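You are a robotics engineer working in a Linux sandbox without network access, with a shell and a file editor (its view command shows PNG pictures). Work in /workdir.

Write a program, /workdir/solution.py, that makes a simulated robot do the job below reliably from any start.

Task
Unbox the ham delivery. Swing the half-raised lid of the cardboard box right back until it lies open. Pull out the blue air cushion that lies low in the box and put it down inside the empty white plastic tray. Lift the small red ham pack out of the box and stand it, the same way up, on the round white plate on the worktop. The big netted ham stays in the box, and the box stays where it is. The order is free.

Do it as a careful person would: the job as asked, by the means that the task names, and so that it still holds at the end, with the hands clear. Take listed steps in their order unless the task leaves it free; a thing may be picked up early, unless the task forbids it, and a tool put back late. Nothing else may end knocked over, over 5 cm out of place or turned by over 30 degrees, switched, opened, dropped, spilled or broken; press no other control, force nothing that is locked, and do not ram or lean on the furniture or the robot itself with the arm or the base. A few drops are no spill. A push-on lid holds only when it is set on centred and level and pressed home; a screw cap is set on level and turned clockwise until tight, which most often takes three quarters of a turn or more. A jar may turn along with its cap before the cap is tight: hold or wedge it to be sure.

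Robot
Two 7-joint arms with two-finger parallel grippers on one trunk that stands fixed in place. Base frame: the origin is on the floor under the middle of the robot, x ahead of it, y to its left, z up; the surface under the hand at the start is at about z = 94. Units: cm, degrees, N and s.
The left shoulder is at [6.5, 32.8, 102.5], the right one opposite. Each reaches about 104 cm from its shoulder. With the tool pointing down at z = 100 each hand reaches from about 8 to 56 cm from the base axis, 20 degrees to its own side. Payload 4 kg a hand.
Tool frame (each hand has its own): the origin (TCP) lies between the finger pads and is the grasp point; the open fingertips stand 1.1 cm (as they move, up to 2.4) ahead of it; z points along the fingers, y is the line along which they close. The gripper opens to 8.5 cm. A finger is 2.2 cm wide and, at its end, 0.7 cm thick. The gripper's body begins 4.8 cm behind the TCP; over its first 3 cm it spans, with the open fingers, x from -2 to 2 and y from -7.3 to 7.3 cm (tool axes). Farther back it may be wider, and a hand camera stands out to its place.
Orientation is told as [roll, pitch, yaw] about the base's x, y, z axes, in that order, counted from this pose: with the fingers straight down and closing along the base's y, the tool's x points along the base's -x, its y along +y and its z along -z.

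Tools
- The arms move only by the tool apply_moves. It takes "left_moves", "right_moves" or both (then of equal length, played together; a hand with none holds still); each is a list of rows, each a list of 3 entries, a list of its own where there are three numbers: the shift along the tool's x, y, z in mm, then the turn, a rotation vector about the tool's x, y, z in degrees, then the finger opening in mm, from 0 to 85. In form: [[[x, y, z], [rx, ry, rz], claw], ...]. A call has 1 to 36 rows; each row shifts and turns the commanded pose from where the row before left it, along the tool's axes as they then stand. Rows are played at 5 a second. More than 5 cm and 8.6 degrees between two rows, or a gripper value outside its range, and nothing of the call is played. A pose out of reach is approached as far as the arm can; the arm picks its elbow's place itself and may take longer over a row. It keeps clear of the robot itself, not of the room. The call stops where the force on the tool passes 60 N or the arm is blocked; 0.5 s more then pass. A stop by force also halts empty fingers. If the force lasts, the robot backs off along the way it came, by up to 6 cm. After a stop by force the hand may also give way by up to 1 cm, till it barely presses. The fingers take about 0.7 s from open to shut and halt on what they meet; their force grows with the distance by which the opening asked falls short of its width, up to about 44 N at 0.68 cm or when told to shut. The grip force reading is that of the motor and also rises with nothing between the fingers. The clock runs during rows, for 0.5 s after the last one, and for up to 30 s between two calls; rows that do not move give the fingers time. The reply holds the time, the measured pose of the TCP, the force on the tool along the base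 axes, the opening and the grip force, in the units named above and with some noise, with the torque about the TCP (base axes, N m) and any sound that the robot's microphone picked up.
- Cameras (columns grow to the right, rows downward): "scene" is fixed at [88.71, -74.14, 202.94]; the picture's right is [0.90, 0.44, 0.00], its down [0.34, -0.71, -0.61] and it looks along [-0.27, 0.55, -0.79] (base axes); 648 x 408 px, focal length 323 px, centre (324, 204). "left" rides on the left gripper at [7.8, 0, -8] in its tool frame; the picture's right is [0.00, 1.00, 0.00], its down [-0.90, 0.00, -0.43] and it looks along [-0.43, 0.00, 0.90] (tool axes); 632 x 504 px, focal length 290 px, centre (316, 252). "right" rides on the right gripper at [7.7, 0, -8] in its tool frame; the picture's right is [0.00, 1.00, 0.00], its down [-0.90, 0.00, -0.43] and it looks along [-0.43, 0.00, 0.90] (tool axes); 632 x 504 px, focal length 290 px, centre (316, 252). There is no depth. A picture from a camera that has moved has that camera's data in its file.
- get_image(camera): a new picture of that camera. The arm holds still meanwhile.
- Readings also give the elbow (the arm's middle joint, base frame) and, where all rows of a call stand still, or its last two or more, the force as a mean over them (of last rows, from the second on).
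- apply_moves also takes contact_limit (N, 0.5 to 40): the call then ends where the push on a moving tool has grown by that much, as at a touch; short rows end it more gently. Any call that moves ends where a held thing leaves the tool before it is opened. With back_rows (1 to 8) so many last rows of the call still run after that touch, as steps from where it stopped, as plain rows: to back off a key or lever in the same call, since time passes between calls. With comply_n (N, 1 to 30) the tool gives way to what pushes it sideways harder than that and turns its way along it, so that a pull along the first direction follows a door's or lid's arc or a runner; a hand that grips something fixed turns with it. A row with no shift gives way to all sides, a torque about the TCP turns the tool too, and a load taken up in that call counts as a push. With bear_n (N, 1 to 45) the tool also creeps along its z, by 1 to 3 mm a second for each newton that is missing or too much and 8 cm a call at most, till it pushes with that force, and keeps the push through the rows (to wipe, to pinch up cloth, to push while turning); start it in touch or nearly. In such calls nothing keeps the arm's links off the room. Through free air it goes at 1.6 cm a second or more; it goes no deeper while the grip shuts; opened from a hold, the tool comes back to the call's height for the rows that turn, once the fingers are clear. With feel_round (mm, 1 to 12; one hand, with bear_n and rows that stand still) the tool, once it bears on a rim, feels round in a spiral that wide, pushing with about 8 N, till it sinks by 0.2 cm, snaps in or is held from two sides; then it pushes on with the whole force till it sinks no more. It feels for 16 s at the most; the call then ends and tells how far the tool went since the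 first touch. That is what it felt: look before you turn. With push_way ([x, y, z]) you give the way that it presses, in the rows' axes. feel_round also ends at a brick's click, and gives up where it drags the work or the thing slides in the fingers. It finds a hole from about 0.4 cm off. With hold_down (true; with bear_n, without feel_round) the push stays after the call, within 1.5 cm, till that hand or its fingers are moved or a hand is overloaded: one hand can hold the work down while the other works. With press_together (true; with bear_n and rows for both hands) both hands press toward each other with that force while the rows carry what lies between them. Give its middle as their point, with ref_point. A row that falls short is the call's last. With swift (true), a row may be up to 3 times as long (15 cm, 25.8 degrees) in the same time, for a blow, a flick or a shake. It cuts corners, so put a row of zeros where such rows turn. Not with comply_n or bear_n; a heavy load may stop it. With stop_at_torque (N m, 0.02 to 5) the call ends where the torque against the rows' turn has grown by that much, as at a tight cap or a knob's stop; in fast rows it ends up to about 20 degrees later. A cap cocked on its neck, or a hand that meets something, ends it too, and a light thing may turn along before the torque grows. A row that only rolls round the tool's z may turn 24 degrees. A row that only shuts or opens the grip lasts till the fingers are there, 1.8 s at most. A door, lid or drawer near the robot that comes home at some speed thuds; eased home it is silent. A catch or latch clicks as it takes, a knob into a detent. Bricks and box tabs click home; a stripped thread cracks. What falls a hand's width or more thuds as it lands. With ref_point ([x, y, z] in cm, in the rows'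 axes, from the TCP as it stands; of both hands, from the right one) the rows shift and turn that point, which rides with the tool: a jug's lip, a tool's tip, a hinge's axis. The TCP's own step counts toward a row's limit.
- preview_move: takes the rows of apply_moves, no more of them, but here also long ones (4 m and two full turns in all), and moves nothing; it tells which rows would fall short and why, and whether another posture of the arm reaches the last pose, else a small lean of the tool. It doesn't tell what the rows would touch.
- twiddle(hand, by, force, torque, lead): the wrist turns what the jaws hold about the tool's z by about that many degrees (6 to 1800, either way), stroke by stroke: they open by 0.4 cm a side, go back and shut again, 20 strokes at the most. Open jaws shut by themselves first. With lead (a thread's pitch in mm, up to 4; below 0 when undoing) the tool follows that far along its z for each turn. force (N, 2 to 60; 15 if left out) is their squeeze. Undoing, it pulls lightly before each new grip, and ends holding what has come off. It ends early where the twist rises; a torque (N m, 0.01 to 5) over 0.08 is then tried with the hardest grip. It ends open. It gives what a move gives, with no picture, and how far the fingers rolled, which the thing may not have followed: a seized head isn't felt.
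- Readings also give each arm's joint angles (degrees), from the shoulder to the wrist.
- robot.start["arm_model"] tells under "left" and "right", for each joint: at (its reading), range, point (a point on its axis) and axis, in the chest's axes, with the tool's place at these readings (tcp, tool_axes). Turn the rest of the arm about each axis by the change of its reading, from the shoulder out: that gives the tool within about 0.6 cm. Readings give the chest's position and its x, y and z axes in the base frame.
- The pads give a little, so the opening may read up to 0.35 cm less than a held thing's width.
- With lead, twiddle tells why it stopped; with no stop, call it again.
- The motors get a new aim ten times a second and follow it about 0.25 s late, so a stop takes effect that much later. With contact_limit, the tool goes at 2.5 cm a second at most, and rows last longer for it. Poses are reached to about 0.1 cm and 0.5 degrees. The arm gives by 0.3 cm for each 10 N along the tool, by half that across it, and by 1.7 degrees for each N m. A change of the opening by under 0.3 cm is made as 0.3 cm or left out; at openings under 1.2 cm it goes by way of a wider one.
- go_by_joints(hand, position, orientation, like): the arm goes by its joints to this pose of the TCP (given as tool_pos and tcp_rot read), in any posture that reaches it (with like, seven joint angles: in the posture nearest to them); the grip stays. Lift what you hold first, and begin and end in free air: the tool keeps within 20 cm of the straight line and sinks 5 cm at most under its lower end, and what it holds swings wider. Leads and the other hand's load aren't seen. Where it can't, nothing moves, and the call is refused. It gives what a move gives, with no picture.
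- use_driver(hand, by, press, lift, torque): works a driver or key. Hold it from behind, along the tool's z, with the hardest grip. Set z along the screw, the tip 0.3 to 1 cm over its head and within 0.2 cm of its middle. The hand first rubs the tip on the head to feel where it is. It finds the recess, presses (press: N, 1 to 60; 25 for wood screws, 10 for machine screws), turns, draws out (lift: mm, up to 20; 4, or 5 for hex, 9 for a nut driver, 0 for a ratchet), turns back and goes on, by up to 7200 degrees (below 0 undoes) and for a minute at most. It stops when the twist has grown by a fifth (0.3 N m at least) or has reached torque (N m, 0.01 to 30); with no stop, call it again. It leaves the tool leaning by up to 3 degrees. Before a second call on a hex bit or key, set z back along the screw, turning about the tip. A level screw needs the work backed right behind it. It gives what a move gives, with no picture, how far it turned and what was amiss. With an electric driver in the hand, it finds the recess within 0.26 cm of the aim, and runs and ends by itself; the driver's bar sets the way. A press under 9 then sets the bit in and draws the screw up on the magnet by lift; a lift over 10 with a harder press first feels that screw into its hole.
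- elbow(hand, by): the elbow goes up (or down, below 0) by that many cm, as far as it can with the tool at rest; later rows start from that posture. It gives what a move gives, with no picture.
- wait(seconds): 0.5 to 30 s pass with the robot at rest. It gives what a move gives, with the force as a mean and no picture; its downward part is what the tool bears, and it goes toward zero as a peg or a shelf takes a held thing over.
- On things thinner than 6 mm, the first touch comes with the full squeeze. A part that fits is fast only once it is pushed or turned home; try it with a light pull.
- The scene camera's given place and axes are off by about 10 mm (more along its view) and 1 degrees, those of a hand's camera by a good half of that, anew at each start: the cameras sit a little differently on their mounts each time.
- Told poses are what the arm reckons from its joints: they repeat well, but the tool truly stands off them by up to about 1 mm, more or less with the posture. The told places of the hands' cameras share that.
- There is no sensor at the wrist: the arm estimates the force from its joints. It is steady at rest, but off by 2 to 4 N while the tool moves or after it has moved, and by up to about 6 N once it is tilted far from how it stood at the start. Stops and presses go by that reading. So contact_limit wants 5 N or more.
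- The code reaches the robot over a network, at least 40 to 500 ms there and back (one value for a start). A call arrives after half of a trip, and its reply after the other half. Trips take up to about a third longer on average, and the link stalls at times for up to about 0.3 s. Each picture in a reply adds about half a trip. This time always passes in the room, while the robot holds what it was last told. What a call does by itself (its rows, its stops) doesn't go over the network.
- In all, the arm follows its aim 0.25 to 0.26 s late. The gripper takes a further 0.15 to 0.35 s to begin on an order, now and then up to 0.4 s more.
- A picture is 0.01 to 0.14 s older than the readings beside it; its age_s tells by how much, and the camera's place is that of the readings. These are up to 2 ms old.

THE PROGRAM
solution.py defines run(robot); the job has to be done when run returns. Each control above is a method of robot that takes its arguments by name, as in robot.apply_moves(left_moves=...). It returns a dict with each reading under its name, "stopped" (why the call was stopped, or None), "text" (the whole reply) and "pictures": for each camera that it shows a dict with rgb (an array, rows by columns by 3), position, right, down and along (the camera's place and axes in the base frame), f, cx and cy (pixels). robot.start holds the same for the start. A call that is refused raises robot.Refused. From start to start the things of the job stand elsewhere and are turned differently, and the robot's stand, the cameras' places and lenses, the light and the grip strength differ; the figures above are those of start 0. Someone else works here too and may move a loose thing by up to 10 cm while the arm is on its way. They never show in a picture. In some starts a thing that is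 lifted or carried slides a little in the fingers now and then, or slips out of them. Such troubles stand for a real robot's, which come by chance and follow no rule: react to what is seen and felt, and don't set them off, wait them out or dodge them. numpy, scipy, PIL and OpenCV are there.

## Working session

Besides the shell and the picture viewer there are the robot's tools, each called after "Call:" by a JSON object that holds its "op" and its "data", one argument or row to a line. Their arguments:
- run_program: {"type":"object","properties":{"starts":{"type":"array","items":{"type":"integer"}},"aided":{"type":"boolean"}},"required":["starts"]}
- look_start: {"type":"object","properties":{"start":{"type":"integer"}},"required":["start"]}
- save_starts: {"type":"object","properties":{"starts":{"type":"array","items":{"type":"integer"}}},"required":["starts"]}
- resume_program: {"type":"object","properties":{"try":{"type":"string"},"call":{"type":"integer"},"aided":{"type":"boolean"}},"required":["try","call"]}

Start 0 reads:
time: 0.0
left_tool_pos: [37.35, 33.52, 112.9]
left_tcp_rot: [0.1, -0.2, -0.5]
left_wrist_force: [0.0, 0.0, 0.0]
left_ft_torque: [0.0, 0.0, 0.0]
left_finger_gap: 8.51
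left_finger_force: 0.0
left_joint angles: [109.2, -33.5, 66.1, 93.0, 31.0, 100.3, 139.5]
left_elbow: [14.31, 54.2, 137.89]
right_tool_pos: [37.29, -33.5, 112.87]
right_tcp_rot: [0.2, 0.1, 0.0]
right_wrist_force: [0.0, 0.0, 0.0]
right_ft_torque: [0.0, 0.0, 0.0]
right_finger_gap: 8.51
right_finger_force: 0.1
right_joint angles: [116.8, -42.1, 60.0, 92.8, 37.2, 107.3, 128.1]
right_elbow: [19.3, -57.4, 134.1]
chest position: [-0.01, -0.0, 102.48]
chest axes: [[1.0, 0.0, 0.0], [0.0, 1.0, 0.0], [0.0, 0.0, 1.0]]
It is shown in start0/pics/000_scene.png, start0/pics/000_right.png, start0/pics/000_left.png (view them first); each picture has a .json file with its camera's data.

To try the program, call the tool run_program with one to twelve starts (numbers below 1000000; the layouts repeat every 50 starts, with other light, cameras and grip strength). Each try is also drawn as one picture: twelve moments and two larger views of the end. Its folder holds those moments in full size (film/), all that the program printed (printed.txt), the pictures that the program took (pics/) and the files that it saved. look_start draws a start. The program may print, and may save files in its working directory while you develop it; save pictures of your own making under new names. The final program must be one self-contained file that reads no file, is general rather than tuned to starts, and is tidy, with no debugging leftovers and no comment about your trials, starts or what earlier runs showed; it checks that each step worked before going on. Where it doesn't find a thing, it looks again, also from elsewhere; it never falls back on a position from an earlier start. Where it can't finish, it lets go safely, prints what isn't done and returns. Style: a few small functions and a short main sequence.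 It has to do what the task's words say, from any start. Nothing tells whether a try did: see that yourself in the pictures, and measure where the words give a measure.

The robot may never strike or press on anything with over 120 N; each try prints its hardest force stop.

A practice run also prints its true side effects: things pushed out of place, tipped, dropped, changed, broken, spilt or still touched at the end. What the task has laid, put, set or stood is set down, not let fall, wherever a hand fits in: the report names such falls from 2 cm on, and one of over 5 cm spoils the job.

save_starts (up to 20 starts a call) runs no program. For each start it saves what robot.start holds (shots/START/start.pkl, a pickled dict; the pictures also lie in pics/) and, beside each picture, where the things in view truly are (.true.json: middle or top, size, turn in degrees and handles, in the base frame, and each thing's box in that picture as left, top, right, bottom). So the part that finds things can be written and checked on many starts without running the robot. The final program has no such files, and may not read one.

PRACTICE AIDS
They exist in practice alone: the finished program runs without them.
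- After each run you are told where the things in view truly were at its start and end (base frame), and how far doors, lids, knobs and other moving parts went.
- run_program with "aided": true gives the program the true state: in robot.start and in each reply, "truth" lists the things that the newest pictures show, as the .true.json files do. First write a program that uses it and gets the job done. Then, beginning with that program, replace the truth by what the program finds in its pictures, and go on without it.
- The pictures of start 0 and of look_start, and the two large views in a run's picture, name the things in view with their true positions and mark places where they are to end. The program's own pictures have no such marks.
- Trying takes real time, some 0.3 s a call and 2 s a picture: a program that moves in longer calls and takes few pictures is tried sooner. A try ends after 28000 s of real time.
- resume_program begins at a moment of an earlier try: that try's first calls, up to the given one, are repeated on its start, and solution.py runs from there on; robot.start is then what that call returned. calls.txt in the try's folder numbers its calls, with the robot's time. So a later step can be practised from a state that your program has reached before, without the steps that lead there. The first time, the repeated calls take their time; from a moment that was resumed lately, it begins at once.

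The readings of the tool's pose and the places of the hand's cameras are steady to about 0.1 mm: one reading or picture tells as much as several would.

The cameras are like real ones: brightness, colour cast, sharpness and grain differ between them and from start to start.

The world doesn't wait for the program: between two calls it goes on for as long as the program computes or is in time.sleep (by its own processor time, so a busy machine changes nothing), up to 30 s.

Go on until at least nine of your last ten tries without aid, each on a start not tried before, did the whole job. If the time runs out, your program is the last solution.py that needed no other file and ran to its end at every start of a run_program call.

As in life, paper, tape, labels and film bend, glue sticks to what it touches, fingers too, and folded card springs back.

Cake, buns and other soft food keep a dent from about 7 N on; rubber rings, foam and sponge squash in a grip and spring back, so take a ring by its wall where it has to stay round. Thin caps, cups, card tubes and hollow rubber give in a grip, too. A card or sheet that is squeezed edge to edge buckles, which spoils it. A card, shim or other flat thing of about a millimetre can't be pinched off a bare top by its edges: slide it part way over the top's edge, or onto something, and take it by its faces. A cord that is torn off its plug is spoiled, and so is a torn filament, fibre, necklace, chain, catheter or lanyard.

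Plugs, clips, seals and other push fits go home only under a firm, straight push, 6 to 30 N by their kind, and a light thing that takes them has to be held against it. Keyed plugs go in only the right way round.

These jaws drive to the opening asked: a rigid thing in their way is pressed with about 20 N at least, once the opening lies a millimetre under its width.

```bash
cd /workdir; ls -laR . | head -60; cat start0/pics/*.json; nproc; free -g; python3 -c "import sys, numpy, scipy, cv2, PIL; print(sys.version, numpy.__version__, scipy.__version__, cv2.__version__, PIL.__version__)"
```

```text
.:
total 16
drwxr-xr-x  4 agent agent 4096 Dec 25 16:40 .
drwxr-xr-x 22 root  root  4096 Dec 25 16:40 ..
drwxr-xr-x  2 agent agent 4096 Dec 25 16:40 pics
drwxr-xr-x  3 agent agent 4096 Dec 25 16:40 start0

./pics:
total 8
drwxr-xr-x 2 agent agent 4096 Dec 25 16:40 .
drwxr-xr-x 4 agent agent 4096 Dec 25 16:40 ..

./start0:
total 12
drwxr-xr-x 3 agent agent 4096 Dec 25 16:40 .
drwxr-xr-x 4 agent agent 4096 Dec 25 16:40 ..
drwxr-xr-x 2 agent agent 4096 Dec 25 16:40 pics

./start0/pics:
total 1084
drwxr-xr-x 2 agent agent   4096 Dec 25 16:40 .
drwxr-xr-x 3 agent agent   4096 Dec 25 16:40 ..
-rw-r--r-- 1 agent agent    192 Jan  1  1970 000_left.json
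-rw-r--r-- 1 agent agent 329257 Jan  1  1970 000_left.png
-rw-r--r-- 1 agent agent    195 Jan  1  1970 000_right.json
-rw-r--r-- 1 agent agent 352624 Jan  1  1970 000_right.png
-rw-r--r-- 1 agent agent    196 Jan  1  1970 000_scene.json
-rw-r--r-- 1 agent agent 401116 Jan  1  1970 000_scene.png
{"position": [29.64, 33.54, 120.82], "right": [0.0073, 1.0, 0.001], "down": [0.9007, -0.007, 0.4344], "along": [0.4344, -0.0023, -0.9008], "f": 290.2, "cx": 316.0, "cy": 252.0, "age_s": 0.118}{"position": [29.65, -33.51, 120.87], "right": [-0.0008, 1.0, 0.0037], "down": [0.9029, -0.0009, 0.4299], "along": [0.4299, 0.0036, -0.9028], "f": 290.2, "cx": 316.0, "cy": 252.0, "age_s": 0.108}{"position": [88.71, -74.14, 202.94], "right": [0.9003, 0.4352, 0.0], "down": [0.3435, -0.7105, -0.6141], "along": [-0.2673, 0.5529, -0.7892], "f": 322.8, "cx": 324.0, "cy": 204.0, "age_s": 0.113}2
               total        used        free      shared  buff/cache   available
Mem:               3           0           3           0           0           3
Swap:              0           0           0
3.13.15 (main, Aug  5 2026, 12:25:43) [GCC 15.3.0] 2.3.5 1.16.1 4.12.0 12.3.0
```

View /workdir/start0/pics/000_scene.png

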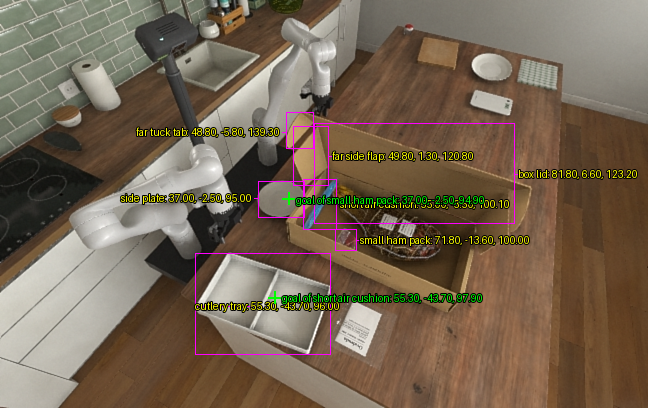

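View /workdir/start0/pics/000_right.png

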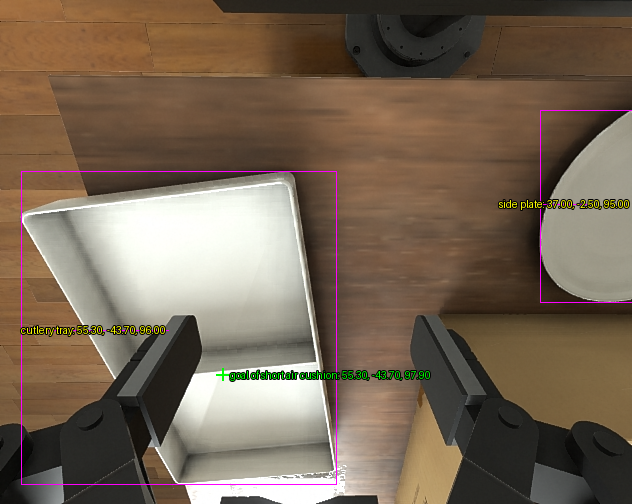

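View /workdir/start0/pics/000_left.png

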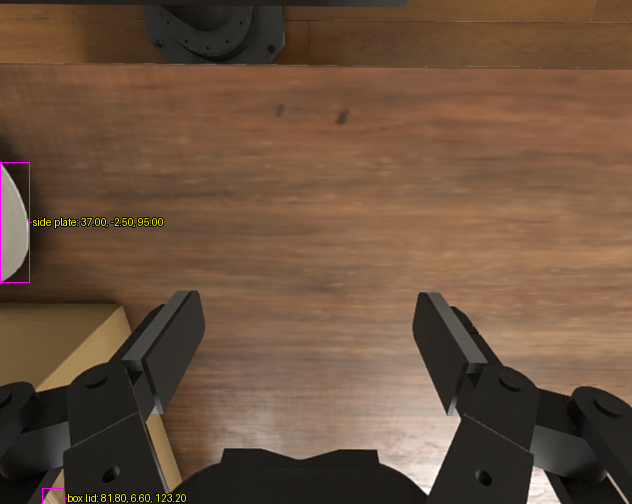

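Call:
{"op": "save_starts", "data": {
  "starts": [0,1,2,3,4,5,6,7,8,9,10,11,12,13,14,15,16,17,18,19]
}}

```text
shots/0: start.pkl, pics/000_scene.true.json, pics/000_right.true.json, pics/000_left.true.json
shots/1: start.pkl, pics/000_scene.true.json, pics/000_right.true.json, pics/000_left.true.json
shots/2: start.pkl, pics/000_scene.true.json, pics/000_right.true.json, pics/000_left.true.json
shots/3: start.pkl, pics/000_scene.true.json, pics/000_right.true.json, pics/000_left.true.json
shots/4: start.pkl, pics/000_scene.true.json, pics/000_right.true.json, pics/000_left.true.json
shots/5: start.pkl, pics/000_scene.true.json, pics/000_right.true.json, pics/000_left.true.json
shots/6: start.pkl, pics/000_scene.true.json, pics/000_right.true.json, pics/000_left.true.json
shots/7: start.pkl, pics/000_scene.true.json, pics/000_right.true.json, pics/000_left.true.json
shots/8: start.pkl, pics/000_scene.true.json, pics/000_right.true.json, pics/000_left.true.json
shots/9: start.pkl, pics/000_scene.true.json, pics/000_right.true.json, pics/000_left.true.json
shots/10: start.pkl, pics/000_scene.true.json, pics/000_right.true.json, pics/000_left.true.json
shots/11: start.pkl, pics/000_scene.true.json, pics/000_right.true.json, pics/000_left.true.json
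shots/12: start.pkl, pics/000_scene.true.json, pics/000_right.true.json, pics/000_left.true.json
shots/13: start.pkl, pics/000_scene.true.json, pics/000_right.true.json, pics/000_left.true.json
shots/14: start.pkl, pics/000_scene.true.json, pics/000_right.true.json, pics/000_left.true.json
shots/15: start.pkl, pics/000_scene.true.json, pics/000_right.true.json, pics/000_left.true.json
shots/16: start.pkl, pics/000_scene.true.json, pics/000_right.true.json, pics/000_left.true.json
shots/17: start.pkl, pics/000_scene.true.json, pics/000_right.true.json, pics/000_left.true.json
shots/18: start.pkl, pics/000_scene.true.json, pics/000_right.true.json, pics/000_left.true.json
shots/19: start.pkl, pics/000_scene.true.json, pics/000_right.true.json, pics/000_left.true.json
```

Call:
{"op": "look_start", "data": {
  "start": 1
}}

```text
time: 0.0
left_tool_pos: [37.41, 33.52, 112.98]
left_tcp_rot: [0.1, -0.1, -0.1]
left_wrist_force: [0.0, 0.0, 0.0]
left_ft_torque: [0.0, 0.0, 0.0]
left_finger_gap: 8.51
left_finger_force: 0.0
left_joint angles: [-106.6, -14.6, -83.6, 89.7, -14.5, 91.8, -157.2]
left_elbow: [8.1, 21.9, 143.01]
right_tool_pos: [37.36, -33.47, 112.93]
right_tcp_rot: [0.0, 0.0, 0.1]
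right_wrist_force: [0.0, 0.0, 0.0]
right_ft_torque: [0.0, 0.0, 0.0]
right_finger_gap: 8.51
right_finger_force: 0.0
right_joint angles: [-109.7, -22.0, -76.3, 89.9, -21.5, 95.2, -147.5]
right_elbow: [10.51, -17.22, 141.21]
chest position: [-0.0, 0.01, 102.49]
chest axes: [[1.0, 0.0, 0.0], [0.0, 1.0, 0.0], [0.0, 0.0, 1.0]]
pictures: runs/002_start1/pics/000_scene.png, runs/002_start1/pics/000_right.png, runs/002_start1/pics/000_left.png
```

```bash
cd /workdir; ls shots/0 shots/0/pics; cat shots/0/pics/000_scene.true.json; echo; python3 -c "
import pickle
s=pickle.load(open('shots/0/start.pkl','rb'))
for k,v in s.items():
    if k=='pictures':
        for c,p in v.items(): print(c,{a:(b.shape if hasattr(b,'shape') and a=='rgb' else b) for a,b in p.items()})
    else: print(k,repr(v))
"
```

```text
shots/0:
pics
start.pkl

shots/0/pics:
000_left.json
000_left.png
000_left.true.json
000_right.json
000_right.png
000_right.true.json
000_scene.json
000_scene.png
000_scene.true.json
{"time_s": 0.0, "things": [{"name": "box lid", "centre": [81.8, 6.6, 123.2], "handles": [[81.8, 2.1, 135.9]], "moves": "turns", "axis": [-1.0, 0.0, 0.0], "pivot": [-100.0, 11.8, 108.5], "now": 70.6, "shut_open": [0.0, 197.0], "box": [314, 123, 514, 223]}, {"name": "small ham pack", "centre": [71.8, -13.6, 100.0], "size": [8.8, 7.3, 11.2], "yaw": 90.0, "tilt": 0, "foot_top_z": [94.3, 105.6], "box": [335, 229, 356, 250]}, {"name": "side plate", "centre": [37.0, -2.5, 95.0], "size": [20.0, 19.7, 2.0], "yaw": 91.0, "tilt": 0, "foot_top_z": [94.0, 96.0], "box": [258, 181, 304, 217]}, {"name": "short air cushion", "centre": [55.0, -3.5, 100.1], "corners": [[52.6, 9.8, 94.6], [52.9, -15.8, 94.6], [58.7, -16.5, 108.7], [57.5, 8.9, 106.6]], "top_z": 110.9, "box": [303, 179, 336, 229]}, {"name": "cutlery tray",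 "centre": [55.3, -43.7, 96.0], "size": [40.0, 22.6, 4.0], "yaw": 7.0, "tilt": 0, "foot_top_z": [94.0, 98.0], "box": [195, 253, 330, 354]}, {"name": "far side flap", "centre": [49.8, 1.3, 120.8], "moves": "turns", "axis": [0.0, 0.33, -0.94], "pivot": [51.9, 11.8, 108.5], "now": 19.5, "shut_open": [0.0, 80.0], "box": [293, 126, 328, 185]}, {"name": "far tuck tab", "centre": [48.8, -5.8, 139.3], "moves": "turns", "axis": [0.0, 0.66, -0.75], "pivot": [50.8, 1.4, 137.9], "now": 24.0, "shut_open": [0.0, 80.0], "box": [286, 112, 313, 148]}]}
stopped None
text 'time: 0.0\nleft_tool_pos: [37.35, 33.52, 112.9]\nleft_tcp_rot: [0.1, -0.2, -0.5]\nleft_wrist_force: [0.0, 0.0, 0.0]\nleft_ft_torque: [0.0, 0.0, 0.0]\nleft_finger_gap: 8.51\nleft_finger_force: 0.0\nleft_joint angles: [109.2, -33.5, 66.1, 93.0, 31.0, 100.3, 139.5]\nleft_elbow: [14.31, 54.2, 137.89]\nright_tool_pos: [37.29, -33.5, 112.87]\nright_tcp_rot: [0.2, 0.1, 0.0]\nright_wrist_force: [0.0, 0.0, 0.0]\nright_ft_torque: [0.0, 0.0, 0.0]\nright_finger_gap: 8.51\nright_finger_force: 0.1\nright_joint angles: [116.8, -42.1, 60.0, 92.8, 37.2, 107.3, 128.1]\nright_elbow: [19.3, -57.4, 134.1]\nchest position: [-0.01, -0.0, 102.48]\nchest axes: [[1.0, 0.0, 0.0], [0.0, 1.0, 0.0], [0.0, 0.0, 1.0]]'
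time 0.0
left_tool_pos [37.35, 33.52, 112.9]
left_tcp_rot [0.1, -0.2, -0.5]
left_wrist_force [0.0, 0.0, 0.0]
left_ft_torque [0.0, 0.0, 0.0]
left_finger_gap 8.51
left_finger_force 0.0
left_joint angles [109.2, -33.5, 66.1, 93.0, 31.0, 100.3, 139.5]
left_elbow [14.31, 54.2, 137.89]
right_tool_pos [37.29, -33.5, 112.87]
right_tcp_rot [0.2, 0.1, 0.0]
right_wrist_force [0.0, 0.0, 0.0]
right_ft_torque [0.0, 0.0, 0.0]
right_finger_gap 8.51
right_finger_force 0.1
right_joint angles [116.8, -42.1, 60.0, 92.8, 37.2, 107.3, 128.1]
right_elbow [19.3, -57.4, 134.1]
chest position [-0.01, -0.0, 102.48]
chest axes [[1.0, 0.0, 0.0], [0.0, 1.0, 0.0], [0.0, 0.0, 1.0]]
scene {'position': array([ 88.71, -74.14, 202.94]), 'right': array([0.9003, 0.4352, 0.    ]), 'down': array([ 0.3435, -0.7105, -0.6141]), 'along': array([-0.2673,  0.5529, -0.7892]), 'f': 322.8, 'cx': 324.0, 'cy': 204.0, 'age_s': 0.113, 'rgb': (408, 648, 3)}
right {'position': array([ 29.65, -33.51, 120.87]), 'right': array([-8.0e-04,  1.0e+00,  3.7e-03]), 'down': array([ 9.029e-01, -9.000e-04,  4.299e-01]), 'along': array([ 0.4299,  0.0036, -0.9028]), 'f': 290.2, 'cx': 316.0, 'cy': 252.0, 'age_s': 0.108, 'rgb': (504, 632, 3)}
left {'position': array([ 29.64,  33.54, 120.82]), 'right': array([0.0073, 1.    , 0.001 ]), 'down': array([ 0.9007, -0.007 ,  0.4344]), 'along': array([ 0.4344, -0.0023, -0.9008]), 'f': 290.2, 'cx': 316.0, 'cy': 252.0, 'age_s': 0.118, 'rgb': (504, 632, 3)}
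arm_model {'left': {'at': [109.2, -33.51, 66.13, 92.97, 31.04, 100.26, 139.48], 'range': [[-175.0, 175.0], [-126.0, 126.0], [-175.0, 175.0], [2.0, 145.0], [-175.0, 175.0], [-117.0, 117.0], [-175.0, 175.0]], 'point': [[6.0, 33.0, -12.84], [6.51, 32.82, 0.0], [10.93, 43.58, 17.54], [14.35, 54.18, 35.4], [29.41, 40.35, 39.47], [37.26, 33.49, 41.38], [37.3, 33.49, 24.63]], 'axis': [[0.0, 0.0, -1.0], [0.9444, -0.3289, 0.0], [0.1816, 0.5214, 0.8338], [0.633, 0.5869, -0.5049], [0.7421, -0.6456, 0.1799], [0.656, 0.7548, 0.0027], [0.0031, 0.0009, -1.0]], 'slides': [False, False, False, False, False, False, False], 'tcp': [37.35, 33.51, 10.43], 'tool_axes': [[-1.0, 0.0083, -0.0031], [0.0083, 1.0, 0.0009], [0.0031, 0.0009, -1.0]]}, 'right': {'at': [116.81, -42.11, 59.97, 92.79, 37.24, 107.3, 128.11], 'range': [[-175.0, 175.0], [-126.0, 126.0], [-175.0, 175.0], [2.0, 145.0], [-175.0, 175.0], [-117.0, 117.0], [-175.0, 175.0]], 'point': [[6.0, -33.0, -12.84], [6.48, -32.76, 0.0], [13.41, -45.06, 15.61], [19.31, -57.43, 31.58], [31.13, -41.57, 38.19], [37.36, -33.62, 41.35], [37.32, -33.54, 24.61]], 'axis': [[0.0, 0.0, 1.0], [-0.8925, -0.4511, 0.0], [-0.3025, 0.5985, -0.7418], [-0.7363, 0.3475, 0.5806], [-0.5898, -0.7501, -0.299], [-0.7868, 0.6171, 0.0038], [0.002, -0.0037, 1.0]], 'slides': [False, False, False, False, False, False, False], 'tcp': [37.29, -33.49, 10.4], 'tool_axes': [[-1.0, 0.0, 0.002], [0.0, 1.0, 0.0037], [-0.002, 0.0037, -1.0]]}}
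```

```bash
cd /workdir; mkdir -p tmp; cat > mont.py <<'E'
import sys
from PIL import Image, ImageDraw
def mont(files,out,cols=3,scale=1,crop=None,labels=None):
    ims=[Image.open(f).convert('RGB') if isinstance(f,str) else f for f in files]
    if crop: ims=[i.crop(crop) for i in ims]
    ims=[i.resize((int(i.width*scale),int(i.height*scale)),Image.LANCZOS) for i in ims]
    w=max(i.width for i in ims);h=max(i.height for i in ims)
    rows=(len(ims)+cols-1)//cols
    M=Image.new('RGB',(w*cols,h*rows))
    d=ImageDraw.Draw(M)
    for k,i in enumerate(ims):
        M.paste(i,(k%cols*w,k//cols*h))
        d.text((k%cols*w+3,k//cols*h+3),str(labels[k]) if labels else (files[k][-32:] if isinstance(files[k],str) else str(k)),fill=(255,255,0))
    M.save(out)
if __name__=='__main__':
    mont(sys.argv[4:],sys.argv[1],int(sys.argv[2]),float(sys.argv[3]))
E
python3 -c "
from mont import mont
mont([f'shots/{i}/pics/000_scene.png' for i in range(9)],'tmp/a.png')
mont([f'shots/{i}/pics/000_scene.png' for i in range(9,18)],'tmp/b.png')
"
```

```text
(no output)
```

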